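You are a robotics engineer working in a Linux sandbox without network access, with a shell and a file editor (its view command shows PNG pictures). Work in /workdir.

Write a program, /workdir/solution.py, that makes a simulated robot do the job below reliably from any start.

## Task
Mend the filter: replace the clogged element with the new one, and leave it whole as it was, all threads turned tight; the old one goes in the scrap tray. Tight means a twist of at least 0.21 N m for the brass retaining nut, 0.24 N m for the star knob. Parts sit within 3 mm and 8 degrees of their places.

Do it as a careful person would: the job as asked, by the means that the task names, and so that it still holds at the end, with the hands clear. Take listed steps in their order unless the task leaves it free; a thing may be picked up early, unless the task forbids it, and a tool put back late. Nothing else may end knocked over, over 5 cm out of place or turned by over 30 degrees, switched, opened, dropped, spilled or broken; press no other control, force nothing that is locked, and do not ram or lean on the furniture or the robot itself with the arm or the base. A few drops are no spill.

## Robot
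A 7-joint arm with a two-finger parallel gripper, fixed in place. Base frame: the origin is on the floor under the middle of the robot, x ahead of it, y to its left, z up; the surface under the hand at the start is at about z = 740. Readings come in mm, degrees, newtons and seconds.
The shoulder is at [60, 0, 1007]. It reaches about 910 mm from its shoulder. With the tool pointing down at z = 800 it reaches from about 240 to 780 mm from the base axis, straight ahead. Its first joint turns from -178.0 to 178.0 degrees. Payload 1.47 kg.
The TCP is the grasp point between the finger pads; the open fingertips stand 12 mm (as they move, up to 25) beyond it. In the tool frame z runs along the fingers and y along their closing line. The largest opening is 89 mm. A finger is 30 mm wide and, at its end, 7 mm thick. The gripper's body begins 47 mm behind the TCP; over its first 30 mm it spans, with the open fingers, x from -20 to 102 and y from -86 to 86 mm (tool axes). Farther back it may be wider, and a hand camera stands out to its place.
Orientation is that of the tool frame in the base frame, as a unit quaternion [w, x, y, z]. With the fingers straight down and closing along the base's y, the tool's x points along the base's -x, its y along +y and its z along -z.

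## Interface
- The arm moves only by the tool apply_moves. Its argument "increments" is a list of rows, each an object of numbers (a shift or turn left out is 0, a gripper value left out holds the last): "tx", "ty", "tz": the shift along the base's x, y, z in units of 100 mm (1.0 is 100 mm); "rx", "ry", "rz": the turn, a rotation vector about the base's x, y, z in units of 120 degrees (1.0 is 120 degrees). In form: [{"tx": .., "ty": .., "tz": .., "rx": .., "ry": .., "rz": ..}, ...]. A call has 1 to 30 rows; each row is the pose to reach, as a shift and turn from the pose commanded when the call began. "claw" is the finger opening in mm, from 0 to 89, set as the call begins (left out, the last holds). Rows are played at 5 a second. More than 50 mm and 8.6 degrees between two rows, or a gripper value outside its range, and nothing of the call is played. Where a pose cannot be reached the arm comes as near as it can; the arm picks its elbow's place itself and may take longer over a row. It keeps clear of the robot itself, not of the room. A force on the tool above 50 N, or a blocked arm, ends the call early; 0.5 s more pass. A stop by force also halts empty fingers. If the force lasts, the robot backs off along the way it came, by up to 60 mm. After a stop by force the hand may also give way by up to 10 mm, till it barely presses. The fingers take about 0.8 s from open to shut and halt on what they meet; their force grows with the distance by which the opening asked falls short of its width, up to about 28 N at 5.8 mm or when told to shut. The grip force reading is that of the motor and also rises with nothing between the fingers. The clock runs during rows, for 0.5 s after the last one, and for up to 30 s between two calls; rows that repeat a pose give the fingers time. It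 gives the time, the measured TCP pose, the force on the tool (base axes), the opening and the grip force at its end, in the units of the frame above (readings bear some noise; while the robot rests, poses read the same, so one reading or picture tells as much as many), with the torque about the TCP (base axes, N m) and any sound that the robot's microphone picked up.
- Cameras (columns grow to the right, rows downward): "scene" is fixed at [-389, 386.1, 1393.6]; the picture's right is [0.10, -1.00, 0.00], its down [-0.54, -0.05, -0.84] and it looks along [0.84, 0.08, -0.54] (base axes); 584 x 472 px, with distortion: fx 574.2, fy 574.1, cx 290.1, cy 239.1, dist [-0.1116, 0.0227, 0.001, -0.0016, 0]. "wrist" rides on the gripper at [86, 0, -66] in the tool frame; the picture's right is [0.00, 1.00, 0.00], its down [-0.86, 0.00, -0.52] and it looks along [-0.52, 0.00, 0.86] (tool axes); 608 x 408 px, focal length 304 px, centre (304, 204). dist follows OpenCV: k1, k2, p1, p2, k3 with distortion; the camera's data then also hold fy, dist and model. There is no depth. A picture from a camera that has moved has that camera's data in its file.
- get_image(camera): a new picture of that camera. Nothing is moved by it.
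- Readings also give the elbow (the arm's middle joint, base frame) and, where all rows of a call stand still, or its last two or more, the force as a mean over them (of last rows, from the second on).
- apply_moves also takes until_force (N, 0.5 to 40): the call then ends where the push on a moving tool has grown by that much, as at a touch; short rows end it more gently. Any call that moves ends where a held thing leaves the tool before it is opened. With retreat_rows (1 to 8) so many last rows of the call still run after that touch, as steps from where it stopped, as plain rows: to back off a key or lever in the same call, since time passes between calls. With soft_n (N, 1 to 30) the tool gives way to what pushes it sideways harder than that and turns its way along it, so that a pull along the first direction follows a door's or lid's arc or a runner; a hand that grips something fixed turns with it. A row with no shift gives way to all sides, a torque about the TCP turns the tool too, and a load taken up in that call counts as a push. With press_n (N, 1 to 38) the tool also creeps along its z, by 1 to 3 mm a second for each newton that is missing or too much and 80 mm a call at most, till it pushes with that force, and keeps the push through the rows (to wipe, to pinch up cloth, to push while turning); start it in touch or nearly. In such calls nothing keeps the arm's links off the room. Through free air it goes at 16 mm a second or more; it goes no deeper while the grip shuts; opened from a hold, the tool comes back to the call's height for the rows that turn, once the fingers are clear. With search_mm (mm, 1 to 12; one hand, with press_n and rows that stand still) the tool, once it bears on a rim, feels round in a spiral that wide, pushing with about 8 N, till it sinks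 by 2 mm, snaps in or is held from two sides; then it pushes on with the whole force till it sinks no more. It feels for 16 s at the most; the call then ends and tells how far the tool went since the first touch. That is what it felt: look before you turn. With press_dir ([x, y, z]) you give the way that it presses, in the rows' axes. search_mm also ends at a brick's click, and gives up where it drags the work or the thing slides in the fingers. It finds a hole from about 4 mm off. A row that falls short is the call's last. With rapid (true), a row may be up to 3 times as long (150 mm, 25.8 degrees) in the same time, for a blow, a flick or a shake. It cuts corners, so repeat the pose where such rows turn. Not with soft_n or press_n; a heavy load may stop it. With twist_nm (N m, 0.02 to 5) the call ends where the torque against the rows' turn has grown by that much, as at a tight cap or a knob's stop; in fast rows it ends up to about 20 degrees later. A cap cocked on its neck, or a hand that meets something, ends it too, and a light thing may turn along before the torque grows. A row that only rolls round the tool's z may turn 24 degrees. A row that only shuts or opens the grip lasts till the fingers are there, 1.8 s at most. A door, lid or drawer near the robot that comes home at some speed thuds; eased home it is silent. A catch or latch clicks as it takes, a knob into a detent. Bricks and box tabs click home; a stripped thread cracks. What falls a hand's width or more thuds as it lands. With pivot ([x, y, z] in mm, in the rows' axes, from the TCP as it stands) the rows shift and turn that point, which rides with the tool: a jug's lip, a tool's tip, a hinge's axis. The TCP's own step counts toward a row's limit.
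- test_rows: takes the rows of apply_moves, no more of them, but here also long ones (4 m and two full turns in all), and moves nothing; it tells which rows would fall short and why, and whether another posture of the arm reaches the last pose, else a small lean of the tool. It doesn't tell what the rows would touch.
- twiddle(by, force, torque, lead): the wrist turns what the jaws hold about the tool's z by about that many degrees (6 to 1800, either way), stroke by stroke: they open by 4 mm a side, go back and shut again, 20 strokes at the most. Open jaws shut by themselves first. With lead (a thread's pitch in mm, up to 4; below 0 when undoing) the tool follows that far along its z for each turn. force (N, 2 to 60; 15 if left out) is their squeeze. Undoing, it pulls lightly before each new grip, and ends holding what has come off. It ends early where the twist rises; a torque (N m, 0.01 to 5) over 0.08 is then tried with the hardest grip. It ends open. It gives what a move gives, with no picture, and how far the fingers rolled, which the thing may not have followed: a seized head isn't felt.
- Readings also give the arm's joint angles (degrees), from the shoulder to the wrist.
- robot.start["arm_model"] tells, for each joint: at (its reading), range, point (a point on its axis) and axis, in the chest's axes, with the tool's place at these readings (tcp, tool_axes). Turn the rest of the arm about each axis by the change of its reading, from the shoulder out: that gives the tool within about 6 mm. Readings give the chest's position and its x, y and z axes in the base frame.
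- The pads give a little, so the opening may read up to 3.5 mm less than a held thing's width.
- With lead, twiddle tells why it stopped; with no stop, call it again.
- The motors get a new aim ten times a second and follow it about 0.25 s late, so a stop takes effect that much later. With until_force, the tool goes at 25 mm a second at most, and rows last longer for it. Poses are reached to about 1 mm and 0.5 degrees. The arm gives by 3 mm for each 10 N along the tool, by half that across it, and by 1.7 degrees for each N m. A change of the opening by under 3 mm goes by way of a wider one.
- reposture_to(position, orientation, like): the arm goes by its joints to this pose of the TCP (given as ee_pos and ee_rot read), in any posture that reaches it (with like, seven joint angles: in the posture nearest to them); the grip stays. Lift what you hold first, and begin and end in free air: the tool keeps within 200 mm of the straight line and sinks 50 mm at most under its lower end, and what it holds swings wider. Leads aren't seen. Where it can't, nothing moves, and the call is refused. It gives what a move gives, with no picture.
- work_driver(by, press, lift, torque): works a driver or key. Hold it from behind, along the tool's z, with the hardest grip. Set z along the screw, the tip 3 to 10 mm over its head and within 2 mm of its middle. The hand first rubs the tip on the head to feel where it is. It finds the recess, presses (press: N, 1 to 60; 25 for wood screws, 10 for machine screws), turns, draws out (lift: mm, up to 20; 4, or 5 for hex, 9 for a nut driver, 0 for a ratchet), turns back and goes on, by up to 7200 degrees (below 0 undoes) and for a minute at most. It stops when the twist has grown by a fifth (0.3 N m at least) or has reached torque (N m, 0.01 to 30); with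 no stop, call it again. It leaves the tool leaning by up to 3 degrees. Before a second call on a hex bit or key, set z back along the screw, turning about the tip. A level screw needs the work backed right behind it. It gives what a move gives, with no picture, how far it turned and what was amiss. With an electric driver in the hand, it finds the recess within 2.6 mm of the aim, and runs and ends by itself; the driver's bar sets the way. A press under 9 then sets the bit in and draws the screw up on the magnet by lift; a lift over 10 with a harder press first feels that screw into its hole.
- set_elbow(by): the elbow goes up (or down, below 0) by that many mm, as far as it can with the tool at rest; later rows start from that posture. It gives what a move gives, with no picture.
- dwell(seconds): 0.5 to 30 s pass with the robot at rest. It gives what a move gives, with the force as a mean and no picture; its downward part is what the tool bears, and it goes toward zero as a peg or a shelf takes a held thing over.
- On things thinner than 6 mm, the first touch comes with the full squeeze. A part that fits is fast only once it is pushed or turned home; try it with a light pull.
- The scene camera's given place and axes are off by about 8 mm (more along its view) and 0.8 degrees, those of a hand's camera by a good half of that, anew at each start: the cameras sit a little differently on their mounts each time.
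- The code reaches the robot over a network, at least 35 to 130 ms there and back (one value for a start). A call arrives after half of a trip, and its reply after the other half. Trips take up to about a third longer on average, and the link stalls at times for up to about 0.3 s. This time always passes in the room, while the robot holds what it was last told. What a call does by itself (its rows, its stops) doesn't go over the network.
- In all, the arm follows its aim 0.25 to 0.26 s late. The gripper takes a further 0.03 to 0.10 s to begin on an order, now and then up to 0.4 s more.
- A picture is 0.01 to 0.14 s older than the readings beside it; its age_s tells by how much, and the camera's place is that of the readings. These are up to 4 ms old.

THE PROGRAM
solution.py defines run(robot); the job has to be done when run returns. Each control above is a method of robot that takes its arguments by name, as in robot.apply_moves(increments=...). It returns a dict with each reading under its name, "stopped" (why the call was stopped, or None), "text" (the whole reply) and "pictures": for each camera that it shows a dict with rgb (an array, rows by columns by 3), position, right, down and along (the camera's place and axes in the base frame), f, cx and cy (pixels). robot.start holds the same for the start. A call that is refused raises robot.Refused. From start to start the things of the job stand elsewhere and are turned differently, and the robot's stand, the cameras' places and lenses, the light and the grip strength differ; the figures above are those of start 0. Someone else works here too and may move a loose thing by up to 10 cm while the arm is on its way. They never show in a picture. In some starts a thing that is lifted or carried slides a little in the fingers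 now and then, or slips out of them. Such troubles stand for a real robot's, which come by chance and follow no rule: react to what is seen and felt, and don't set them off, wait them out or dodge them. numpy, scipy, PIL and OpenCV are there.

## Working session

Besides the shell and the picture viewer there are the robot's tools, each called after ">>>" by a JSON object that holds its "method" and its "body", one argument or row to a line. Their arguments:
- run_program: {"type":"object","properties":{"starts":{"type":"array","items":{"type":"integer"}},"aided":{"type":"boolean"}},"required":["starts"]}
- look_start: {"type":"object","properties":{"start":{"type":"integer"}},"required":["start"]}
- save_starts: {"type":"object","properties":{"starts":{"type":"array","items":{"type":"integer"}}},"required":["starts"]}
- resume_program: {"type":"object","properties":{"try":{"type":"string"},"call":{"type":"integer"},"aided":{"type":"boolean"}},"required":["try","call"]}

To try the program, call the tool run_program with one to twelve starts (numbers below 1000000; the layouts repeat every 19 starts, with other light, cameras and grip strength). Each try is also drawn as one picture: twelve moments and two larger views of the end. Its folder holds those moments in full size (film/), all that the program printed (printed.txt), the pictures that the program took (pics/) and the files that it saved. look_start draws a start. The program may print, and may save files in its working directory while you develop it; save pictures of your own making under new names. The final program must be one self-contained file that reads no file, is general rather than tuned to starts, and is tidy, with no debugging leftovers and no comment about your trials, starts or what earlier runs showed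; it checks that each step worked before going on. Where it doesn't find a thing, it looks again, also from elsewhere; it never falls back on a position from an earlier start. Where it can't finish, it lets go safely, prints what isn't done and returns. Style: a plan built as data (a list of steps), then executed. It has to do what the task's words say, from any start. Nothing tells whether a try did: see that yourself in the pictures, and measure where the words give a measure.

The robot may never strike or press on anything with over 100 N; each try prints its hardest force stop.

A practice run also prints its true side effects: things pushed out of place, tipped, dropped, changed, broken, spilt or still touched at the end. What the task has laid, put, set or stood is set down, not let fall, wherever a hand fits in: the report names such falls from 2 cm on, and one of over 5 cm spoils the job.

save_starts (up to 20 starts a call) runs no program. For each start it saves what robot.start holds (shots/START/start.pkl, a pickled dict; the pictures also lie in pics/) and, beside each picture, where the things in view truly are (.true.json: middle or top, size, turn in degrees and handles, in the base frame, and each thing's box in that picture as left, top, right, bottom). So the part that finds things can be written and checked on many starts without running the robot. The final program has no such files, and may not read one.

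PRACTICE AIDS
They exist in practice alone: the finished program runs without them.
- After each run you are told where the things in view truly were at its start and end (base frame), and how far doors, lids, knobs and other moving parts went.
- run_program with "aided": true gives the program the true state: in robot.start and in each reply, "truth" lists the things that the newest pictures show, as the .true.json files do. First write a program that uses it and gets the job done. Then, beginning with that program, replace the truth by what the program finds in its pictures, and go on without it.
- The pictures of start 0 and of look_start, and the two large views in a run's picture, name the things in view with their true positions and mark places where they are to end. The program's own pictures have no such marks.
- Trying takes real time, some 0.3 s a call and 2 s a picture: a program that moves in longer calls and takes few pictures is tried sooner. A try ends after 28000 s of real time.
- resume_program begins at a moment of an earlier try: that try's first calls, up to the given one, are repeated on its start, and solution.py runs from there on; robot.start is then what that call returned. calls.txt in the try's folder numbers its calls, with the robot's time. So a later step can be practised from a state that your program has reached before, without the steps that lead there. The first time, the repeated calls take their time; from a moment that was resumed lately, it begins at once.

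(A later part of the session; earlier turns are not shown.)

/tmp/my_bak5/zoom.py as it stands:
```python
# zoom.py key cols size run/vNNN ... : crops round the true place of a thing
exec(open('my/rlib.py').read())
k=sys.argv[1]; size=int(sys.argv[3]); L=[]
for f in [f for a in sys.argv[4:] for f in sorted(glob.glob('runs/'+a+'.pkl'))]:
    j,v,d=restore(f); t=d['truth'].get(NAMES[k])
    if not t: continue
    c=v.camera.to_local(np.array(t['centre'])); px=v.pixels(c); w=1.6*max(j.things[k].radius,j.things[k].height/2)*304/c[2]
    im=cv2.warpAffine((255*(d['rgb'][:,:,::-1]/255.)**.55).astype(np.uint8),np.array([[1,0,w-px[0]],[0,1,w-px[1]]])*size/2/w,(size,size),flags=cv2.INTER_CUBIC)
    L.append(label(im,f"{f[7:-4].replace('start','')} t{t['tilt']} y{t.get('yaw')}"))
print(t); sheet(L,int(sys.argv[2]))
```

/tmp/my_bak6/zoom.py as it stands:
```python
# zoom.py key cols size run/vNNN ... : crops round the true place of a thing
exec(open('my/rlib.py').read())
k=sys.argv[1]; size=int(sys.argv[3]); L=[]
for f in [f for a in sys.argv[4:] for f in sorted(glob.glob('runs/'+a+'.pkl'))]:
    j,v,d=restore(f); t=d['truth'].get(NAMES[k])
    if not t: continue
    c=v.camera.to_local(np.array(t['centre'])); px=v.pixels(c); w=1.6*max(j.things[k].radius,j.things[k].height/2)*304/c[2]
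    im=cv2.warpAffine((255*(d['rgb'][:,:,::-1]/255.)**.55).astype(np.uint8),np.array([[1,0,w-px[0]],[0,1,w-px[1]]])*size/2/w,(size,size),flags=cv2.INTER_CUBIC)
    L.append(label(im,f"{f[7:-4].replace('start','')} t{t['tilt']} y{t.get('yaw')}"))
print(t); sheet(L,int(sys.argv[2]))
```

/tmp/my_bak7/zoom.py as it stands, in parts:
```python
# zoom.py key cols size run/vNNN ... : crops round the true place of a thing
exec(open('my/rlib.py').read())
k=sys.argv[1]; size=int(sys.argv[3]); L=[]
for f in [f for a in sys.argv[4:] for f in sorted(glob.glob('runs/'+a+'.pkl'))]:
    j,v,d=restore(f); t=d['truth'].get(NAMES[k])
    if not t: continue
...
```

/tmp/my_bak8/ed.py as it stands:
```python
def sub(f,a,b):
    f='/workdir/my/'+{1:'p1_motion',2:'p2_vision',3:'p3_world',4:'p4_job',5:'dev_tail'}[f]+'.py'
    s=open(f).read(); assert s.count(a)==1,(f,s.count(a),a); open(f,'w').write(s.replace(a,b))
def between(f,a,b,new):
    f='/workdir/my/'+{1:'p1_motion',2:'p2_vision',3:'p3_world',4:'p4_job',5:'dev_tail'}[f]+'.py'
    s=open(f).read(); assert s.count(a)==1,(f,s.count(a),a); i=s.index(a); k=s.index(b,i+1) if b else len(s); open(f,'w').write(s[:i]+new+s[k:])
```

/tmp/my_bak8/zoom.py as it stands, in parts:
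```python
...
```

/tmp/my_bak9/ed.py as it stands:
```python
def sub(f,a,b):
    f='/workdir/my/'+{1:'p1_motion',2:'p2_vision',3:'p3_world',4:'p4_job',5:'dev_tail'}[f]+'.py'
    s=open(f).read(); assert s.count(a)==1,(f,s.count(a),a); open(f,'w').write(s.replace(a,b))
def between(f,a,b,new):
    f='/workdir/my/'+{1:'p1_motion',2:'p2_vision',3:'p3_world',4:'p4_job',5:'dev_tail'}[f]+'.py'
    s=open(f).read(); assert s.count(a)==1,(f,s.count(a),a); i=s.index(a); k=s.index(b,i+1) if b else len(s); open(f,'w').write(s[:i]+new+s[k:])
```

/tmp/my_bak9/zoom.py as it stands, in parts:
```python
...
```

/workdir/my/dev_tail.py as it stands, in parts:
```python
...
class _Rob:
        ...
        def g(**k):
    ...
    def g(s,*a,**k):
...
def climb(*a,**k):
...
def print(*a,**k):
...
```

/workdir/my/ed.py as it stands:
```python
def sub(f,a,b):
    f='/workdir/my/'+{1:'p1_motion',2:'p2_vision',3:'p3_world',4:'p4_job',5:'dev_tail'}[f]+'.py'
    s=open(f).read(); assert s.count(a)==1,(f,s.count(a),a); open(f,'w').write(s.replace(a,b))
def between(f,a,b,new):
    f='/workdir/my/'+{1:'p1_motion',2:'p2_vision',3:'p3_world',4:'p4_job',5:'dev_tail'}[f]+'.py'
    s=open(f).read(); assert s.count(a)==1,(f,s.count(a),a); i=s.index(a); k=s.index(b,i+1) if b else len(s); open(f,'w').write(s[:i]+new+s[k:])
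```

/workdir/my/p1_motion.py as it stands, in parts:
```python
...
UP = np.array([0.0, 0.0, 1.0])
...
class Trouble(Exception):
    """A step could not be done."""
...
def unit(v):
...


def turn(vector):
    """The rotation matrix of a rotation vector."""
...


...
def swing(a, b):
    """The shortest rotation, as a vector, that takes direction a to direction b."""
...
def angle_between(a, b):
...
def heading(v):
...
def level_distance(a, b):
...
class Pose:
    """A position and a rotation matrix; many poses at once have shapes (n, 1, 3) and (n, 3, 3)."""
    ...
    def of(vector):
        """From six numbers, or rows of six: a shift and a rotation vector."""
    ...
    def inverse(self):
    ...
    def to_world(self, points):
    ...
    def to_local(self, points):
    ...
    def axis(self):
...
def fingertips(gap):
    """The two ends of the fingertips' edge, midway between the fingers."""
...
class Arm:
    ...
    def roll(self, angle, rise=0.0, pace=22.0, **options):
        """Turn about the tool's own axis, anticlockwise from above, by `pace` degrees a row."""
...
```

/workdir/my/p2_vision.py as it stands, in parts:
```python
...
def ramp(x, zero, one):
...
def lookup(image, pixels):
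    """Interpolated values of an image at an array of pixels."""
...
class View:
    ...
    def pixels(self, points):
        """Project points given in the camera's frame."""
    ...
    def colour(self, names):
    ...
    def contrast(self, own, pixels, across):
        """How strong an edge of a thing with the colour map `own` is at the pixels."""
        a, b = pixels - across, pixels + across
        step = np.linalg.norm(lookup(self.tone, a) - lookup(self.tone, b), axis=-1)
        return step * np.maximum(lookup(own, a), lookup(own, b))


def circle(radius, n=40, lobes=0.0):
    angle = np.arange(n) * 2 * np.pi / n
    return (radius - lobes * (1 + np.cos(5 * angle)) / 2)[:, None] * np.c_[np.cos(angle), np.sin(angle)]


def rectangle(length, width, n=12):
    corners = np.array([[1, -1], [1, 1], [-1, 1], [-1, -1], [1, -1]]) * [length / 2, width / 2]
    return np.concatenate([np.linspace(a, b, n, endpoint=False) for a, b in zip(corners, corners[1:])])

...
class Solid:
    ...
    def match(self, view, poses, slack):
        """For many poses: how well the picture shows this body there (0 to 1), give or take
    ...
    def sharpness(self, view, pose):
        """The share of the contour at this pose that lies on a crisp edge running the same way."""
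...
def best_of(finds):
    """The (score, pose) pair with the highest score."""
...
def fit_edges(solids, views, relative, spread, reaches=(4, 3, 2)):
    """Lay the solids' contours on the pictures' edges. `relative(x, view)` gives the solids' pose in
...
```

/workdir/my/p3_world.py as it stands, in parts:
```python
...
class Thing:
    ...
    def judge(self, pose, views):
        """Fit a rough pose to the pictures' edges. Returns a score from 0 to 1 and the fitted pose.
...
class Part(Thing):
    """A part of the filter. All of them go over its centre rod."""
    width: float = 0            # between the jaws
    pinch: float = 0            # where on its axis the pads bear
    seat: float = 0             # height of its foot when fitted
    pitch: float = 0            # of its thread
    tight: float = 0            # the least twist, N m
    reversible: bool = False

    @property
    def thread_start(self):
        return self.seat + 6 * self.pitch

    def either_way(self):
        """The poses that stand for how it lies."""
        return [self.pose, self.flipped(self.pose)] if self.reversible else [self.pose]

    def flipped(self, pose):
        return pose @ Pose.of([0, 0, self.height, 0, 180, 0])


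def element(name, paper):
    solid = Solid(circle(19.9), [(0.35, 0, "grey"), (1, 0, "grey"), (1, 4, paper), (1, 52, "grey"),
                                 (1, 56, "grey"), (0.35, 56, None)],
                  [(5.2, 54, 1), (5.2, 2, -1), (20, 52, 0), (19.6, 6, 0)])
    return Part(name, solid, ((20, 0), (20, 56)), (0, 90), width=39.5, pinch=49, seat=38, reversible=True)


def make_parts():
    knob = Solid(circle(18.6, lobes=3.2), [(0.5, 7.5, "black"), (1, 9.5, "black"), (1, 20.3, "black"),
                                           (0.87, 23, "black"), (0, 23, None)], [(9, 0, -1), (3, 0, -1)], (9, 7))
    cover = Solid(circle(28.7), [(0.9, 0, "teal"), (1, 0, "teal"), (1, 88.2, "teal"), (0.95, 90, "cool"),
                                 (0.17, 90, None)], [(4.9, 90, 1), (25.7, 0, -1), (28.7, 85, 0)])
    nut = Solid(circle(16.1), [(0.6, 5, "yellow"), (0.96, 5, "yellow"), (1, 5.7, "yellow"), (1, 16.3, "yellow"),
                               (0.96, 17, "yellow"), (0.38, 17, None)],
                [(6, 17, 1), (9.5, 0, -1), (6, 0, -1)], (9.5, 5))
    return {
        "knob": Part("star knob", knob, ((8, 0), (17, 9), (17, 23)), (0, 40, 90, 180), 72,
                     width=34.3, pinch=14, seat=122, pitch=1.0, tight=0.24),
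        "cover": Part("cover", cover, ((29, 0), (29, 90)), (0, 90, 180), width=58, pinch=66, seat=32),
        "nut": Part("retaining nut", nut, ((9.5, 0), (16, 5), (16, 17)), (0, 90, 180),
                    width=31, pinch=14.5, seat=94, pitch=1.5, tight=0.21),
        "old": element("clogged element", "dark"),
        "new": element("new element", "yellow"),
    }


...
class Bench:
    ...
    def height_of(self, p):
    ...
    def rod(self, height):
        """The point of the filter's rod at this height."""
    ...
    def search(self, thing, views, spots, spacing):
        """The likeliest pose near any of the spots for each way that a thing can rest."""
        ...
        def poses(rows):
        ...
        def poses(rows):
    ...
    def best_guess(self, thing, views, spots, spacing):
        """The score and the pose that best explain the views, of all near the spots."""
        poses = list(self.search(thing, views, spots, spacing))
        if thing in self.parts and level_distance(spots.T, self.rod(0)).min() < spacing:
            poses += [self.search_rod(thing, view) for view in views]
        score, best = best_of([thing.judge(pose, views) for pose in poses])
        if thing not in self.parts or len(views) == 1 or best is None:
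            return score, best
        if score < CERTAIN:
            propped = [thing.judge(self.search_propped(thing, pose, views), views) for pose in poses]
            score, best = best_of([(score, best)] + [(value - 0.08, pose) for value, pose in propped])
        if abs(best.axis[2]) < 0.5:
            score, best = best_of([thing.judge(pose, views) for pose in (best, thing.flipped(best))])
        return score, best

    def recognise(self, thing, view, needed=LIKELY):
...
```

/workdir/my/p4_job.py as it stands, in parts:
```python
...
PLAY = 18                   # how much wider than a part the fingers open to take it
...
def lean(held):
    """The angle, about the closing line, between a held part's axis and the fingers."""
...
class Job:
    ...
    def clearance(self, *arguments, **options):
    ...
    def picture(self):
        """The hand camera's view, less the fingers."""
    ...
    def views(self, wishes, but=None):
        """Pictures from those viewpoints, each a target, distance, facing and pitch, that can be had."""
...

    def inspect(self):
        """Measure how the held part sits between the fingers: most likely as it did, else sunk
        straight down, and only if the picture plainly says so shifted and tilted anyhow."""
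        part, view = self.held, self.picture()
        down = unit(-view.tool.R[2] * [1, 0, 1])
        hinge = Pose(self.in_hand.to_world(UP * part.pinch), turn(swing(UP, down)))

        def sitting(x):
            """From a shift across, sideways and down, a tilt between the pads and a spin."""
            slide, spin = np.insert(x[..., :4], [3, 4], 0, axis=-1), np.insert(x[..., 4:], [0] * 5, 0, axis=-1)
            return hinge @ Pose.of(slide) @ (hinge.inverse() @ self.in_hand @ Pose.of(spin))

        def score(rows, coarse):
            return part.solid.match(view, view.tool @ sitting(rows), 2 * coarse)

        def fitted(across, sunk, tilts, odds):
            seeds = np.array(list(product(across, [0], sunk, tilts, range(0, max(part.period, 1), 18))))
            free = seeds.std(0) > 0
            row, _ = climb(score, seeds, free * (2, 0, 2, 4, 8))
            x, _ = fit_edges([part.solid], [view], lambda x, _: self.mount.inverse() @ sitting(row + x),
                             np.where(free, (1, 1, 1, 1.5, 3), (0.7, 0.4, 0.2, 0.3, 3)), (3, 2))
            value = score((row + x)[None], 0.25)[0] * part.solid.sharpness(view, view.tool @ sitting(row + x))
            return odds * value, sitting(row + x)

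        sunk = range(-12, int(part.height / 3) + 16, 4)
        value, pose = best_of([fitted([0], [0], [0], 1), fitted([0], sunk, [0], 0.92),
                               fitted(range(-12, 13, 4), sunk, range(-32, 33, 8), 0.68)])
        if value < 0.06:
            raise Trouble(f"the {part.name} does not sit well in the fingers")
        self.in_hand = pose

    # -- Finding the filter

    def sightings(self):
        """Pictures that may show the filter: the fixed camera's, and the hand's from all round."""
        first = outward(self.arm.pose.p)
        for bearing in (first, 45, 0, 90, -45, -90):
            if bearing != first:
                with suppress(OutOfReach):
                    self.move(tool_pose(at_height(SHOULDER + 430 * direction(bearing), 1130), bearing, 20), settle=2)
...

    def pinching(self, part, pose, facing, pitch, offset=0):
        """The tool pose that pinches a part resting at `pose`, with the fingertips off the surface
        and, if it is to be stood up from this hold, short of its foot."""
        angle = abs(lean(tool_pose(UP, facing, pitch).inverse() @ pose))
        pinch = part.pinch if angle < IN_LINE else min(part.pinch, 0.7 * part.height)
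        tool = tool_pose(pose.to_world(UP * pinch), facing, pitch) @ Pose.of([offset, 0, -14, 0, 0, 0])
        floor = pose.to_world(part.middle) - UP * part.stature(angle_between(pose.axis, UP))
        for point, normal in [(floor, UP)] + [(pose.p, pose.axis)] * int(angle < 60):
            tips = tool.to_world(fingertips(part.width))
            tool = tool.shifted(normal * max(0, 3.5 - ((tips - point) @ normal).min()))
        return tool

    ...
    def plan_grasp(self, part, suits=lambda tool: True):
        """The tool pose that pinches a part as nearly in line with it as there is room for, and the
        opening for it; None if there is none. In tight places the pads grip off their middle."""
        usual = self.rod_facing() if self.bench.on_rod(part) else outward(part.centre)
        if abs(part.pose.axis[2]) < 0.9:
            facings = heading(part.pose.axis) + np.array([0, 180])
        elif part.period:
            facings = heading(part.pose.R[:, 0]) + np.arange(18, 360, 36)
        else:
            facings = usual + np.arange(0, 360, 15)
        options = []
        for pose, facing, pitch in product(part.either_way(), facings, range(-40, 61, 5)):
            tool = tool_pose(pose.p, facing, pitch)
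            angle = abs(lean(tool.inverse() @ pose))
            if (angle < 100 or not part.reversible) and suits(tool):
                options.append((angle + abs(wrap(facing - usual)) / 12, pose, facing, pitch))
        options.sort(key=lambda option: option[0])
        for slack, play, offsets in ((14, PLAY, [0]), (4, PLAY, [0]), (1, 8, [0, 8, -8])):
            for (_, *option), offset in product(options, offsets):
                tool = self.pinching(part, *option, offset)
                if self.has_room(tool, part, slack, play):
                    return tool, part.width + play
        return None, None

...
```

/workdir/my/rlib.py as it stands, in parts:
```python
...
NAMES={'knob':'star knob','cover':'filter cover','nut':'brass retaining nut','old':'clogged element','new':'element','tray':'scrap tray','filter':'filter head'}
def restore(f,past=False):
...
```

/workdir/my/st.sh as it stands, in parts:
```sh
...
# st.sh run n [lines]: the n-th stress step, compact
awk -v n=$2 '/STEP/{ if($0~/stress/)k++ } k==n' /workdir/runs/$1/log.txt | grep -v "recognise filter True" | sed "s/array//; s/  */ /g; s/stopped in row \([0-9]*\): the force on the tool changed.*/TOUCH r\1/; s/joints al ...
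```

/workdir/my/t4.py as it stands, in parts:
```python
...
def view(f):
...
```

View /workdir/my/sheet.png

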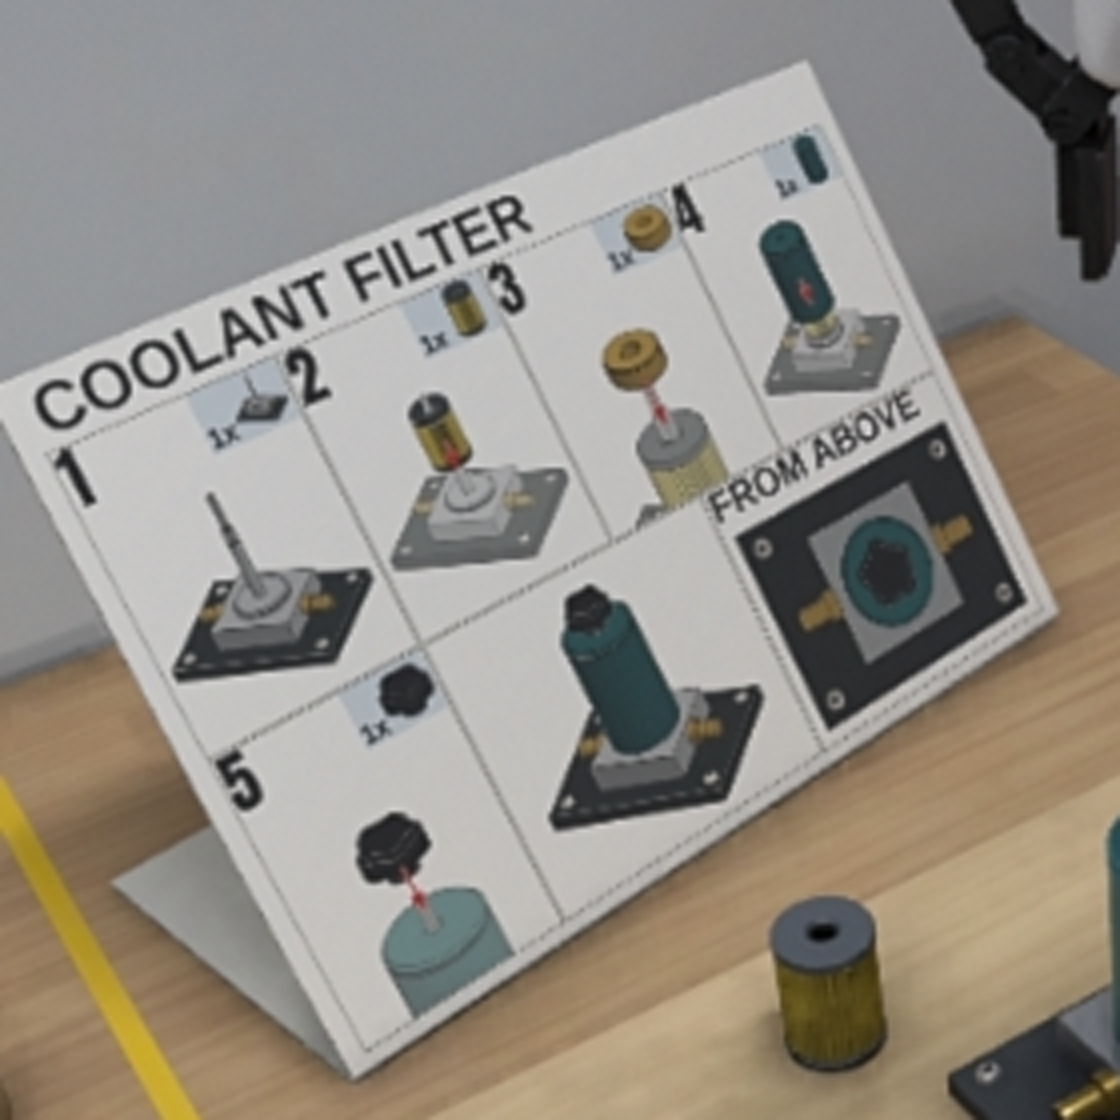

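View /workdir/my/v.png

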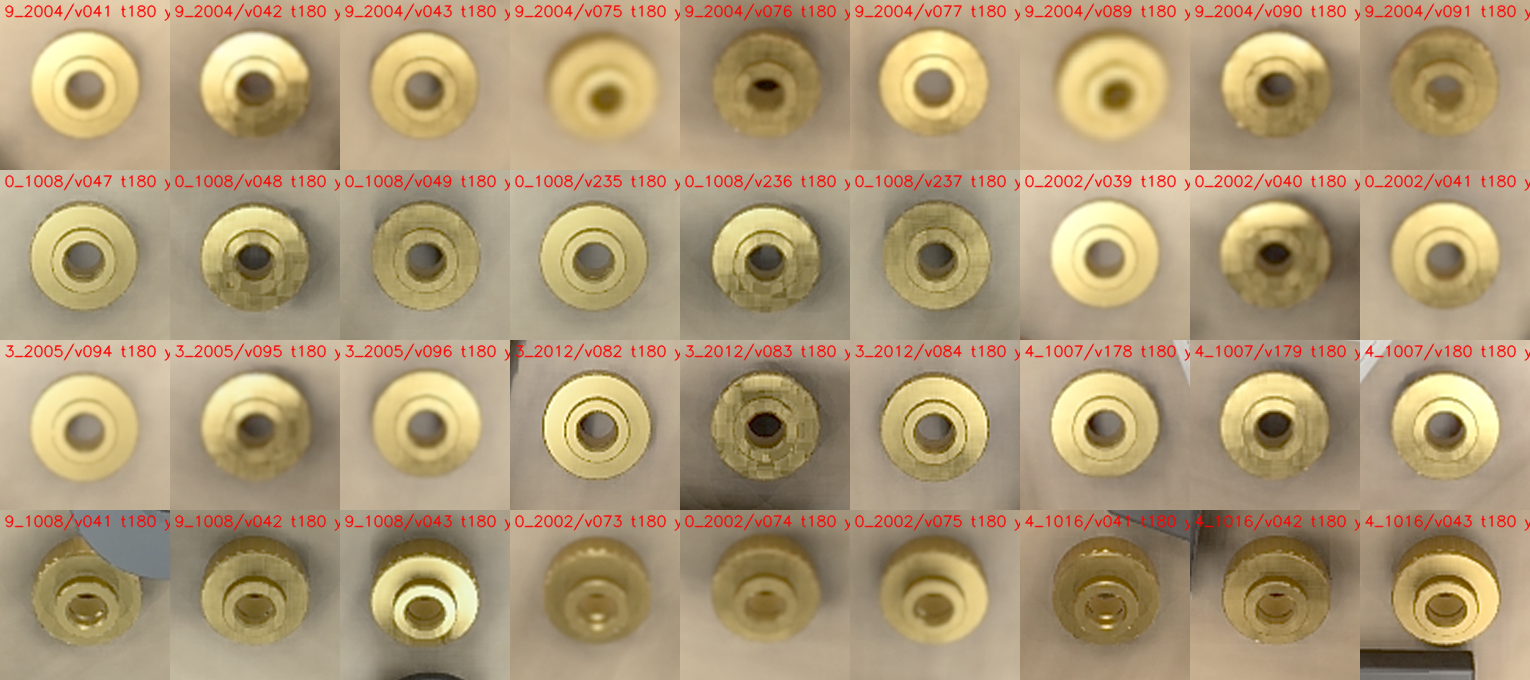

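```bash
cd /workdir; cat > my/t38.py <<'E'
import re,glob,numpy as np
rows=[]
for f in sorted(glob.glob('runs/0[23]*/log.txt')):
    for l in open(f):
        m=re.search(r'v(\d+) guess3 (nut|knob|cover) ([\d.]+) (\[.*?\]) err \[(.*?)\] tilt ([\d.]+)/(\d+)',l)
        if m:
            sc=eval(m[4]); t=int(m[7]); n=4 if m[2]=='knob' else 3
            if len(sc)>=n and sc[0][1]==0 and sc[n-1][1]==180 and (t<5 or t>175) and np.abs(np.array(m[5].split(),float)).max()<4: rows.append((m[2],t>90,sc[0][0],sc[n-1][0],f[5:-8]+'/v'+m[1]))
for k in ('nut','knob','cover'):
  for up in (False,True):
    r=[x for x in rows if x[0]==k and x[1]==up]; d=sorted((round(x[2]/max(x[3],.01),2),x[4]) for x in r)
    print(k,'true 180' if up else 'true 0',len(r),'ratio up/down',d[:4],d[-4:])
E
python3 my/t38.py
```

```text
nut true 0 165 ratio up/down [(0.69, '026_start1008/v30'), (1.06, '033_start1007/v36'), (1.15, '033_start1007/v30'), (1.18, '031_start1008/v30')] [(3.18, '033_start2010/v61'), (3.29, '030_start1008/v165'), (3.3, '031_start1008/v145'), (4.05, '031_start2005/v234')]
nut true 180 139 ratio up/down [(0.52, '032_start1008/v71'), (0.53, '030_start2007/v126'), (0.54, '032_start1013/v37'), (0.55, '032_start1013/v34')] [(1.1, '030_start2002/v41'), (1.11, '033_start2005/v109'), (1.11, '033_start2005/v96'), (1.13, '029_start2004/v77')]
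knob true 0 89 ratio up/down [(2.4, '034_start2004/v81'), (2.45, '034_start2004/v258'), (2.5, '034_start2006/v75'), (2.51, '033_start2003/v144')] [(4.81, '033_start1013/v178'), (5.0, '034_start1007/v251'), (5.79, '030_start2007/v170'), (5.93, '033_start2012/v107')]
knob true 180 77 ratio up/down [(0.31, '034_start2010/v146'), (0.33, '032_start2010/v61'), (0.33, '032_start2010/v82'), (0.33, '034_start1016/v69')] [(0.68, '034_start1007/v61'), (0.69, '033_start2009/v141'), (0.72, '034_start2006/v57'), (0.76, '033_start2012/v57')]
cover true 0 12 ratio up/down [(1.27, '030_start2007/v26'), (1.31, '030_start1008/v203'), (1.31, '030_start1008/v26'), (1.32, '030_start1011/v151')] [(1.63, '029_start1008/v208'), (1.66, '030_start1008/v223'), (1.77, '030_start2007/v184'), (1.83, '030_start2004/v163')]
cover true 180 2 ratio up/down [(1.12, '030_start1013/v200'), (1.23, '030_start1013/v191')] [(1.12, '030_start1013/v200'), (1.23, '030_start1013/v191')]
```

```bash
cd /workdir; grep -E "v(191|200) guess3" runs/030_start1013/log.txt | cut -c1-250; grep -E "v30 guess3" runs/026_start1008/log.txt runs/033_start1007/log.txt runs/031_start1008/log.txt| cut -c1-250; grep -E "guess3 cover" runs/0[123]*/log.txt | grep -E "/1[5-8][0-9] " | sed 's/array//; s/  */ /g; s/runs.//; s/.log.txt:/ /' | cut -c1-200; python3 my/zoom.py cover 6 250 030_start1013/v{189,190,191,198,199,200} >/dev/null; cp my/v.png my/v1.png;  python3 my/zoom.py nut 6 250 026_start1008/v0{28,29,30} 033_start1007/v0{34,35,36} > /dev/null; python3 -c "
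import cv2,numpy as np
cv2.imwrite('my/v.png',np.vstack([cv2.imread('my/v1.png'),cv2.imread('my/v.png')]))"
```

```text
[768 t1386] v191 guess3 cover 0.7 [(0.7, 0), (0.09, 90), (0.57, 180)] err [-0.2 -0.2  0.9] tilt 0.0/180 [-13. 147.  45.]
[795 t1436] v200 guess3 cover 0.63 [(0.63, 0), (0.16, 90), (0.56, 180)] err [0.1 0.2 0.9] tilt 0.0/180 [ 76. 108.  45.]
runs/026_start1008/log.txt:[195 t353] v30 guess3 nut 0.79 [(0.09, 0), (0.16, 90), (0.13, 180), (0.74, 0), (0.79, 0), (0.79, 0)] err [ 0.1 -0.  -0.1] tilt 0.0/0 [  0.   0. 111.]
runs/033_start1007/log.txt:[200 t355] v30 guess3 nut 0.76 [(0.15, 0), (0.27, 90), (0.13, 180), (0.51, 0), (0.31, 0), (0.76, 0)] err [0.2 0.3 0. ] tilt 0.0/0 [  1.  -3. 111.]
runs/031_start1008/log.txt:[200 t353] v30 guess3 nut 0.78 [(0.13, 0), (0.26, 90), (0.11, 180), (0.76, 0), (0.76, 0), (0.78, 0)] err [ 0.1 -0.2  0.7] tilt 0.0/0 [  0.   0. 112.]
019_start1 [515 t952] v120 guess3 cover 0.71 [(0.63, 0), (0.09, 90), (0.71, 180)] err [ 0.1 0.6 -0.2] tilt 180.0/180 [ 50. 131. 45.]
030_start1013 [768 t1386] v191 guess3 cover 0.7 [(0.7, 0), (0.09, 90), (0.57, 180)] err [-0.2 -0.2 0.9] tilt 0.0/180 [-13. 147. 45.]
030_start1013 [795 t1436] v200 guess3 cover 0.63 [(0.63, 0), (0.16, 90), (0.56, 180)] err [0.1 0.2 0.9] tilt 0.0/180 [ 76. 108. 45.]
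```

View /workdir/my/v.png

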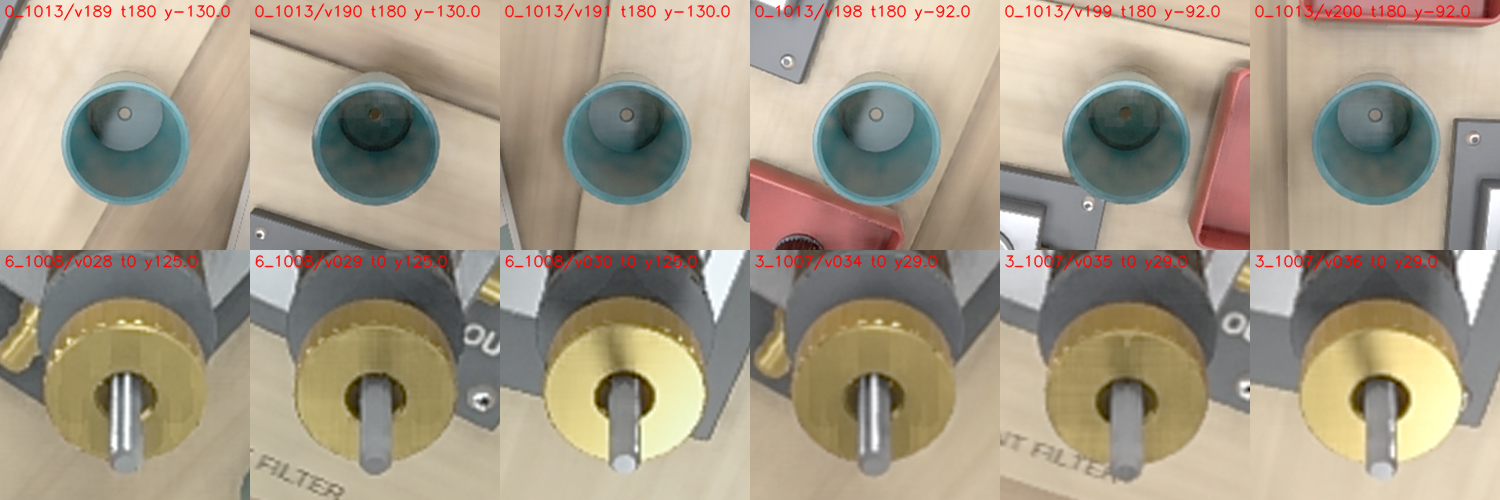

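```bash
cd /workdir; awk '/^\[7[2-9][0-9] /' runs/030_start1013/log.txt | sed "s/array//; s/  */ /g; s/stopped in row \([0-9]*\): the force on the tool changed.*/TOUCH r\1/; s/joints allow.*//; s/CALL apply_moves//" | cut -c1-190 | head -34;  grep -E "guess3 cover" runs/0[123]*/log.txt | grep -E "/(8|9)[0-9] " | grep -v 034_start1013| sed 's/array//; s/  */ /g; s/runs.//; s/.log.txt:/ /' | cut -c1-200
```

```text
[722 t1302] v177 guess3 knob 0.7 [(0.7, 0), (0.48, 40), (0.32, 90), (0.16, 180)] err [ 0.2 -0.1 1.4] tilt 0.0/0 [-150. 21. 12.]
[723 t1302] RELEASE ([148.0, 573.0, 770.0], 1) ([148.0, 573.0, 769.0], 0)
[723 t1302] grasp knob [148.2 572.9 786.9] wrist 6 lean 0 play 18
[726 t1316] v178 recognise knob True (0.81, 0) err [0.1 0.3 1.4] tilt 0.0/0 [-150.4 20.9 0. ] 
[726 t1316] grasp knob [148.1 573.3 786.9] wrist 5 lean 0 play 18
[729 t1320] v179 recognise knob True (0.85, 0) err [0.2 0.1 1.4] tilt 0.0/0 [-150.2 20.8 0. ] 
[733 t1327] v180 inspect knob 0.96 was (([ 0.4, -0. , 29.1]), -0.1) now [ 0.3 0.2 29. ] -0.1 err [-0.1 0.6 0.7] tilt 0.2/1 gap 34.1
[734 t1327] v181 recognise filter True (0.93, 0) (filter 0.93 at [-0.1 -0.6] e0.3)
[735 t1329] OVER ROD knob 1
[735 t1329] rest [-150. 20. 0.] 0 0
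[737 t1333] v182 inspect knob 0.94 was (([ 0.3, 0.2, 29. ]), -0.1) now [ 0.3 0.3 29. ] -0.2 err [ 0.1 -0. 0.6] tilt 0.2/1 gap 34.1
[737 t1333] rest [-150. 20. 0.] 0 0
[739 t1335]  {'until_force': 3} [147.6, 572.3, 787.7] F [1.2, -0.1, 0.6] T -0.01 gap 34.1 | TOUCH r6
[743 t1340] v183 recognise knob True (0.79, 0) err [ 0.7 -0.1 1.4] tilt 0.0/0 [-150.4 20.3 0. ] 
[744 t1340] RELEASE ([148.0, 572.0, 770.0], 1) ([147.0, 573.0, 769.0], 0)
[744 t1340] ==== STEP stress cover
[744 t1340] grasp cover [368.7 476.3 838.9] wrist 0 lean 0 play 18
[747 t1344] v184 recognise cover True (0.7, 0) err [0.6 0.4 0.9] tilt 0.0/0 [ 74.4 107. 0. ] 
[747 t1344] grasp cover [368.6 476.4 838.9] wrist 0 lean 0 play 18
[750 t1348] v185 recognise cover True (0.76, 0) err [ 0.1 -0.4 0.9] tilt 0.0/0 [ 74.7 106. 0. ] 
[754 t1357] v186 inspect cover 0.75 was (([-0.1, 0. , 81.5]), -0.0) now [ -0.5 0.5 104.8] 0.1 err [-0.4 -0.1 1.4] tilt 0.3/1 gap 58.1
[755 t1357] v187 recognise filter True (0.9, 0) (filter 0.9 at [ 0.1 -0.1] e0.6)
[756 t1359] OVER ROD cover 1
[757 t1359]  {} [386.4, 493.2, 980.0] F [-0.5, -0.4, 0.0] T 0.0 gap 0.0 | stopped in row 20: the held thing left the tool; the commanded pose is now the measured one | 
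[757 t1364] PRINT stress cover: the cover slipped out of the fingers
[761 t1368] v188 guess1 cover 0.67 [(0.67, 0), (0.26, 90), (0.66, 180), (0.05, 0)] err [-0.9 0.1 0.9] tilt 0.0/180 [-14. 147. 45.]
[768 t1386] v191 guess3 cover 0.7 [(0.7, 0), (0.09, 90), (0.57, 180)] err [-0.2 -0.2 0.9] tilt 0.0/180 [-13. 147. 45.]
[768 t1386] grasp cover [334.8 566.8 838.9] wrist 45 lean 0 play 18
[771 t1394] v192 recognise cover True (0.63, 0) err [-1.8 -0.9 0.9] tilt 0.0/180 [-13.7 145.9 0. ] 
[771 t1394] grasp cover [333.2 566.1 838.9] wrist 45 lean 0 play 18
[774 t1398] v193 recognise cover True (0.57, 0) err [-1. -0.4 0.9] tilt 0.0/180 [-13.5 146.8 0. ] 
[778 t1408] v194 inspect cover 0.78 was (([ 1.1, -0. , 80.8]), -0.2) now [ 2.3 0.1 80.8] 4.0 err [ 2.1 -2.1 0.9] tilt 4.1/180 gap 57.0
[779 t1408] v195 recognise filter True (0.91, 0) (filter 0.91 at [ 0.4 -0.7] e0.2)
[780 t1410] OVER ROD cover 180
017_start5 [326 t572] v64 guess3 cover 0.89 [(0.0, 0), (0.89, 90), (0.15, 180)] err [ 0.4 -0.3 -0.1] tilt 90.0/90 [137. -11. 29.]
017_start9 [558 t1519] v167 guess3 cover 0.92 [(0.07, 0), (0.92, 90), (0.11, 180)] err [ 0.7 0. -0.6] tilt 90.0/90 [-128. -37. 29.]
019_start1 [468 t839] v106 guess3 cover 0.73 [(0.11, 0), (0.43, 90), (0.1, 180), (0.33, 63), (0.81, 80), (0.33, 113)] err [-0.2 0.2 -0.2] tilt 80.4/99 [72. 83. 35.]
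029_start1013 [651 t1188] v157 guess3 cover 0.87 [(0.1, 0), (0.87, 90), (0.1, 180), (0.87, 90), (0.75, 90)] err [-0. -0.2 0.3] tilt 90.0/90 [-181. -29. 29.]
030_start1008 [854 t1529] v211 guess3 cover 0.91 [(0.18, 0), (0.92, 90), (0.13, 180), (0.91, 90), (0.8, 90)] err [ 0.2 -0.2 0.5] tilt 90.0/90 [76. 81. 29.]
030_start1008 [875 t1579] v217 guess3 cover 0.95 [(0.12, 0), (0.95, 90), (0.12, 180), (0.95, 90), (0.8, 90)] err [-0.2 -0.1 0.5] tilt 90.0/90 [ 45. 150. 29.]
030_start2004 [649 t1214] v157 guess3 cover 0.88 [(0.1, 0), (0.87, 90), (0.13, 180), (0.88, 90), (0.76, 90)] err [-0.1 -0. -0.5] tilt 90.0/90 [-227. -89. 29.]
```

```bash
cd /workdir; cat > my/t39.py <<'E'
exec(open('my/rlib.py').read())
from multiprocessing import Pool
def cases(pat):
  for f in sorted(glob.glob(f'runs/{pat}/log.txt')):
    for l in open(f):
        m=re.search(r'v(\d+) guess3 (nut|knob|cover) ([\d.]+) (\[.*?\]) err \[(.*?)\] tilt ([\d.]+)/(\d+) \[(.*?)\]',l)
        if m and np.abs(np.array(m[5].split(),float)).max()<4 and float(m[8].split()[2])<60 and (int(m[7])<5 or int(m[7])>175 or abs(int(m[7])-90)<3): yield f[:-8],int(m[1]),m[2],int(m[7])
def load(c):
    run,n,k,t=c; views=[]
    for i in (n-2,n-1,n):
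        j,v,d=restore(f'{run}/v{i:03d}.pkl'); views.append(v)
    p=j.parts[k]; p.pose=None; ctr=np.array(d['truth'][NAMES[k]]['centre'])
    spots=ctr+[(x,y,0) for x,y in product(range(-5,6,5),repeat=2)]
    tl=p.tilts; p.tilts=(0,180) if abs(t-90)>5 else (90,); poses=list(j.bench.search(p,views,spots,5)); p.tilts=tl
    if len(poses)==1: poses=[p.judge(poses[0],views)[1]]; poses.append(p.flipped(poses[0]))
    return p,views,[p.judge(q,views) for q in poses]
def work(c):
    try: p,views,f=load(c)
    except Exception as e: return None
    return c,[(s,q.p,q.R) for s,q in f],[round(angle_between(unit(v.camera.p-f[0][1].p),UP)) for v in views]
if __name__=='__main__':
    cs=[c for c in cases(sys.argv[1]) if c[2]!='knob' and not (c[2]=='nut' and abs(c[3]-90)<5)]; print(len(cs))
    with Pool(8) as P: r=[x for x in P.map(work,cs) if x]
    pickle.dump(r,open(sys.argv[2],'wb')); print(len(r))
E
nproc; time python3 my/t39.py '0[23]*' /tmp/ends.pkl
```

```text
2
373
373
real	6m40.589s
user	12m14.048s
sys	0m17.721s
```

```bash
cd /workdir; cat > my/t40.py <<'E'
exec(open('my/rlib.py').read())
def ring_ev(view,solid,pose,radius,z,way):
    """per view: visible share and measures of a ring"""
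    n=32; ring=np.c_[circle(radius,n),np.full(n,z)]; rel=view.camera.inverse()@pose; eye=rel.inverse().p
    if (eye[2]-z)*way<=0: return None
    px=view.pixels(rel.to_world(ring)); t=np.roll(px,-1,0)-np.roll(px,1,0); nor=unit(t[:,::-1]*[1,-1])
    own=view.colour(solid.border); off=np.arange(-3,3.1,.5)
    across=view.contrast(own,px[:,None]+off[:,None]*nor[:,None],nor[:,None]); along=view.contrast(own,px,nor[:,::-1]*[1,-1])
    w=lookup(view.clear,px)
    on,beside=across[:,abs(off)<.6].max(1),across[:,abs(off)>1.4].mean(1); on2=across[:,abs(off)<1.6].max(1)
    A=lambda x:(w@x)/(w.sum()+1e-6)
    return A(ramp(on/(beside+.03),1,2)*ramp(on/(along+.02),1,3)),A(ramp(on2/(along+.02),1,3)),A(np.tanh(on2/.45))
R=pickle.load(open(sys.argv[1],'rb')); out=[]
for (run,n,k,t),f,ang in R:
    if len(f)<2: continue
    views=[]
    for i in (n-2,n-1,n):
        j,v,d=restore(f'{run}/v{i:03d}.pkl'); views.append(v)
    p=j.parts[k]; rings={'nut':[(6,17,1),(9.5,0,-1),(6,0,-1)],'cover':[(4.9,90,1),(25.7,0,-1)]}[k]
    E=[[np.mean([e for e in [ring_ev(v,p.solid,Pose(q[1],q[2]),*r) for v in views] if e] or [[np.nan]*3],axis=0) for r in rings] for q in f]
    out.append((run,n,k,t,ang,[q[0] for q in f],np.array(E)))
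pickle.dump(out,open('/tmp/ends2.pkl','wb'))
for run,n,k,t,ang,s,E in out:
    if k=='cover': print(run[5:],n,t,ang,np.round(s,2),'A hole',E[0,0].round(2),'rim',E[0,1].round(2),'| B hole',E[1,0].round(2),'rim',E[1,1].round(2))
for t0 in (0,180):
  for steep in (0,1):
    X=np.array([[s[0]/s[1],*E[1,1],*E[0,0],*E[1,2]] for run,n,k,t,ang,s,E in out if k=='nut' and abs(t-t0)<6 and (np.mean(ang)<22)==steep])
    print('nut',t0,'steep',steep,len(X),'ratio | hub ring x3 | bore up x3 | bore down x3'); print(np.percentile(X,[0,5,50,95,100],axis=0).round(2))
E
time python3 my/t40.py /tmp/ends.pkl | grep -v 034_start1013
```

```text
020_start0 58 0 [26, 26, 25] [0.75 0.54] A hole [0.69 0.88 0.81] rim [nan nan nan] | B hole [nan nan nan] rim [0.31 0.81 0.57]
029_start1008 200 0 [26, 26, 26] [0.84 0.63] A hole [0.6  0.89 0.82] rim [nan nan nan] | B hole [nan nan nan] rim [0.24 0.86 0.55]
029_start1008 208 0 [9, 9, 9] [0.78 0.48] A hole [0.   1.   0.94] rim [nan nan nan] | B hole [nan nan nan] rim [0.   0.91 0.45]
029_start1013 157 90 [19, 35, 40] [0.87 0.75] A hole [0.79 0.85 0.77] rim [0.47 0.91 0.85] | B hole [0.01 0.31 0.3 ] rim [0.55 0.78 0.47]
029_start1013 163 0 [25, 26, 26] [0.73 0.54] A hole [0.53 0.89 0.79] rim [nan nan nan] | B hole [nan nan nan] rim [0.18 0.79 0.55]
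030_start1008 26 0 [26, 26, 26] [0.84 0.64] A hole [0.61 0.86 0.82] rim [nan nan nan] | B hole [nan nan nan] rim [0.18 0.91 0.59]
030_start1008 203 0 [26, 26, 26] [0.84 0.64] A hole [0.59 0.87 0.82] rim [nan nan nan] | B hole [nan nan nan] rim [0.19 0.9  0.57]
030_start1008 211 90 [10, 10, 22] [0.91 0.8 ] A hole [nan nan nan] rim [nan nan nan] | B hole [nan nan nan] rim [nan nan nan]
030_start1008 217 90 [23, 17, 2] [0.95 0.8 ] A hole [nan nan nan] rim [nan nan nan] | B hole [nan nan nan] rim [nan nan nan]
030_start1008 223 0 [9, 9, 9] [0.78 0.47] A hole [0.   1.   0.94] rim [nan nan nan] | B hole [nan nan nan] rim [0.   0.88 0.42]
030_start1011 151 0 [26, 26, 26] [0.79 0.61] A hole [0.53 0.91 0.77] rim [nan nan nan] | B hole [nan nan nan] rim [0.19 0.8  0.57]
030_start1013 191 180 [11, 8, 8] [0.21 0.25] A hole [0.08 0.31 0.37] rim [nan nan nan] | B hole [nan nan nan] rim [0.19 0.63 0.53]
030_start1013 200 180 [9, 9, 9] [0.63 0.56] A hole [0.03 0.37 0.37] rim [nan nan nan] | B hole [nan nan nan] rim [0.21 0.99 0.77]
030_start2002 217 0 [18, 18, 9] [0.74 0.47] A hole [0.22 0.97 0.81] rim [nan nan nan] | B hole [nan nan nan] rim [0.05 0.76 0.47]
030_start2004 157 90 [23, 16, 3] [0.88 0.76] A hole [nan nan nan] rim [nan nan nan] | B hole [nan nan nan] rim [nan nan nan]
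030_start2004 163 0 [10, 10, 9] [0.77 0.42] A hole [0.17 0.99 0.84] rim [nan nan nan] | B hole [nan nan nan] rim [0.   0.77 0.43]
030_start2007 26 0 [26, 26, 26] [0.75 0.59] A hole [0.42 0.88 0.8 ] rim [nan nan nan] | B hole [nan nan nan] rim [0.18 0.83 0.55]
030_start2007 184 0 [10, 11, 9] [0.17 0.2 ] A hole [0.   0.08 0.21] rim [nan nan nan] | B hole [nan nan nan] rim [0.18 0.55 0.44]
nut 0 steep 0 78 ratio | hub ring x3 | bore up x3 | bore down x3
[[2.29 0.   0.05 0.05 0.62 0.84 0.74 0.05 0.48 0.44]
 [2.53 0.   0.07 0.07 0.67 0.88 0.78 0.18 0.8  0.69]
 [2.86 0.   0.12 0.08 0.78 0.96 0.88 0.76 0.94 0.88]
 [3.25 0.02 0.4  0.26 0.88 0.99 0.95 0.89 0.98 0.95]
 [3.64 0.16 0.44 0.31 0.94 1.   0.98 0.93 0.99 0.97]]
nut 0 steep 1 83 ratio | hub ring x3 | bore up x3 | bore down x3
[[1.58 0.   0.05 0.06 0.64 0.87 0.77 0.2  0.68 0.7 ]
 [1.69 0.   0.09 0.09 0.68 0.89 0.78 0.68 0.89 0.78]
 [1.99 0.01 0.15 0.12 0.86 0.99 0.91 0.86 0.98 0.91]
 [2.34 0.04 0.38 0.17 0.96 1.   0.95 0.95 1.   0.95]
 [2.43 0.05 0.46 0.23 0.99 1.   0.98 1.   1.   0.98]]
nut 180 steep 0 65 ratio | hub ring x3 | bore up x3 | bore down x3
[[0.53 0.37 0.65 0.5  0.19 0.69 0.61 0.56 0.84 0.71]
 [0.53 0.39 0.68 0.51 0.26 0.82 0.7  0.62 0.87 0.76]
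 [0.63 0.46 0.79 0.61 0.68 0.94 0.85 0.75 0.95 0.9 ]
 [0.72 0.57 0.86 0.68 0.81 0.97 0.94 0.84 0.98 0.94]
 [1.06 0.61 0.89 0.74 0.85 0.99 0.95 0.87 0.99 0.95]]
nut 180 steep 1 74 ratio | hub ring x3 | bore up x3 | bore down x3
[[0.74 0.15 0.65 0.43 0.44 0.91 0.76 0.52 0.91 0.79]
 [0.77 0.22 0.74 0.47 0.62 0.93 0.85 0.67 0.93 0.85]
 [0.93 0.53 0.82 0.65 0.85 0.99 0.92 0.86 0.99 0.93]
 [1.08 0.66 0.9  0.74 0.96 1.   0.98 0.95 1.   0.98]
 [1.14 0.7  0.92 0.78 0.99 1.   0.98 1.   1.   0.98]]
real	1m2.085s
user	0m56.854s
sys	0m4.967s
```

```bash
cd /workdir; cat > /tmp/e.py <<'E'
exec(open('/workdir/my/ed.py').read())
sub(2,'''        return step * np.maximum(lookup(own, a), lookup(own, b))

''','''        return step * np.maximum(lookup(own, a), lookup(own, b))

    def trace(self, names, loop):
        """The share of a closed line that runs on an edge, however faint, of a thing with these colours."""
        own, pixels = self.colour(names), self.pixels(self.camera.to_local(loop))
        along = unit(np.roll(pixels, -1, 0) - np.roll(pixels, 1, 0))
        across = along[:, ::-1] * [1, -1]
        on = np.max([self.contrast(own, pixels + d * across, across) for d in np.arange(-1.5, 1.6, 0.5)], axis=0)
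        return ramp(on / (self.contrast(own, pixels, along) + 0.02), 1, 3).mean()

''')
sub(3,'''    reversible: bool = False
''','''    reversible: bool = False
    mark: tuple = None          # the ring (radius, height) that tells its ends apart, if its outline hardly does
''')
sub(3,'''        return pose @ Pose.of([0, 0, self.height, 0, 180, 0])
''','''        return pose @ Pose.of([0, 0, self.height, 0, 180, 0])

    def odds(self, pose, views):
        """How much likelier a pose is for the mark that shows, or fails to show, where it faces a camera."""
        if self.mark is None:
            return 1.0
        radius, z = self.mark
        ring = pose.to_world(np.c_[circle(radius, 32), np.full(32, z)])
        normal = pose.axis * np.sign(z - self.height / 2)
        return np.exp(4 * np.mean([max(0, normal @ unit(view.camera.p - ring[0]))
                                   * (view.trace(self.solid.colours, ring) - 0.56) for view in views]))
''')
sub(3,'''(0, 90, 180), width=58, pinch=66, seat=32),''','''(0, 90, 180),
                      width=58, pinch=66, seat=32, mark=(4.9, 90)),''')
sub(3,"seat=94, pitch=1.5, tight=0.21),","seat=94, pitch=1.5, tight=0.21, mark=(9.5, 0)),")
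sub(3,'''        if abs(best.axis[2]) < 0.5:
            score, best = best_of([thing.judge(pose, views) for pose in (best, thing.flipped(best))])
        return score, best
''','''        if self.height_of(best.p) > thing.seat - 4 and level_distance(best.p, self.rod(0)) < 6:
            return score, best
        ends = [thing.judge(pose, views) for pose in (best, thing.flipped(best))]
        return best_of(ends)[0], best_of([(value * thing.odds(pose, views), pose) for value, pose in ends])[1]
''')
between(4,'''    def inspect(self):''','''    # -- Finding the filter''','''    def inspect(self):
        """Measure how the held part sits between the fingers: as it did, or sunk straight down."""
        part, view = self.held, self.picture()
        down = unit(-view.tool.R[2] * [1, 0, 1])
        hinge = Pose(self.in_hand.to_world(UP * part.pinch), turn(swing(UP, down)))

        def sitting(x):
            """From a shift across, sideways and down, a tilt between the pads and a spin."""
            slide, spin = np.insert(x[..., :4], [3, 4], 0, axis=-1), np.insert(x[..., 4:], [0] * 5, 0, axis=-1)
            return hinge @ Pose.of(slide) @ (hinge.inverse() @ self.in_hand @ Pose.of(spin))

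        def score(rows, coarse):
            return part.solid.match(view, view.tool @ sitting(rows), 2 * coarse)

        def fitted(depths, odds):
            seeds = np.array([(0, 0, depth, 0, spin) for depth in depths for spin in range(0, part.period or 1, 18)])
            free = seeds.std(0) > 0
            row, _ = climb(score, seeds, free * (0, 0, 2, 0, 8))
            x, _ = fit_edges([part.solid], [view], lambda x, _: self.mount.inverse() @ sitting(row + x),
                             np.where(free, 1, (0.7, 0.4, 0.2, 0.3, 1)) * (1, 1, 1, 1, 3), (3, 2))
            value = score((row + x)[None], 0.25)[0] * part.solid.sharpness(view, view.tool @ sitting(row + x))
            return odds * value, sitting(row + x)

        value, pose = best_of([fitted([0], 1), fitted(range(-12, int(part.height / 3) + 16, 4), 0.92)])
        if value < 0.06:
            raise Trouble(f"the {part.name} does not sit well in the fingers")
        self.in_hand = pose

''')
sub(4,"def pinching(self, part, pose, facing, pitch, offset=0):","def pinching(self, part, pose, facing, pitch, aside=0, short=0):")
sub(4,"Pose.of([offset, 0, -14, 0, 0, 0])","Pose.of([aside, 0, -14 - short, 0, 0, 0])")
sub(4,'''        for slack, play, offsets in ((14, PLAY, [0]), (4, PLAY, [0]), (1, 8, [0, 8, -8])):
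            for (_, *option), offset in product(options, offsets):
                tool = self.pinching(part, *option, offset)
''','''        for slack, play, offsets, short in ((14, PLAY, [0], 0), (4, PLAY, [0], 0), (1, 8, [0, 8, -8], 0), (1, 8, [0], 9)):
            for (_, *option), offset in product(options, offsets):
                tool = self.pinching(part, *option, offset, short)
''')
E
python3 /tmp/e.py; cat > my/t41.py <<'E'
exec(open('my/rlib.py').read())
class A: gap=50
j,v,d=restore('runs/034_start1013/v027.pkl'); j.arm=A(); p=j.parts['cover']; print(p.tilt,j.bench.frame.to_local(p.centre),j.bench.frame.to_local(j.bench.tray.pose.p))
t=time.time(); g,o=j.plan_grasp(p); print(g and (j.bench.frame.to_local(g.p),lean(g.inverse()@p.pose),o),time.time()-t)
for short in range(4,14): 
    tool=j.pinching(p,p.pose,heading(p.pose.axis),0,0,short); print(short,j.clearance([tool],[58,66],p,False).round(1),j.bench.height_of(tool.to_world(fingertips(58))[0]).round(1))
E
python3 my/t41.py
```

```text
89.99999999999999 [101.28  54.81  29.  ] [195.71  94.52   0.  ]
(array([104.47,  31.07,  51.22]), np.float64(74.99999999999999), 66) 0.44719433784484863
4 -3.2 27.1
5 -3.2 28.1
6 -1.9 29.1
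7 0.1 30.1
8 2.1 31.1
9 4.1 32.1
10 6.1 33.1
11 8.1 34.1
12 10.1 35.1
13 12.1 36.1
```

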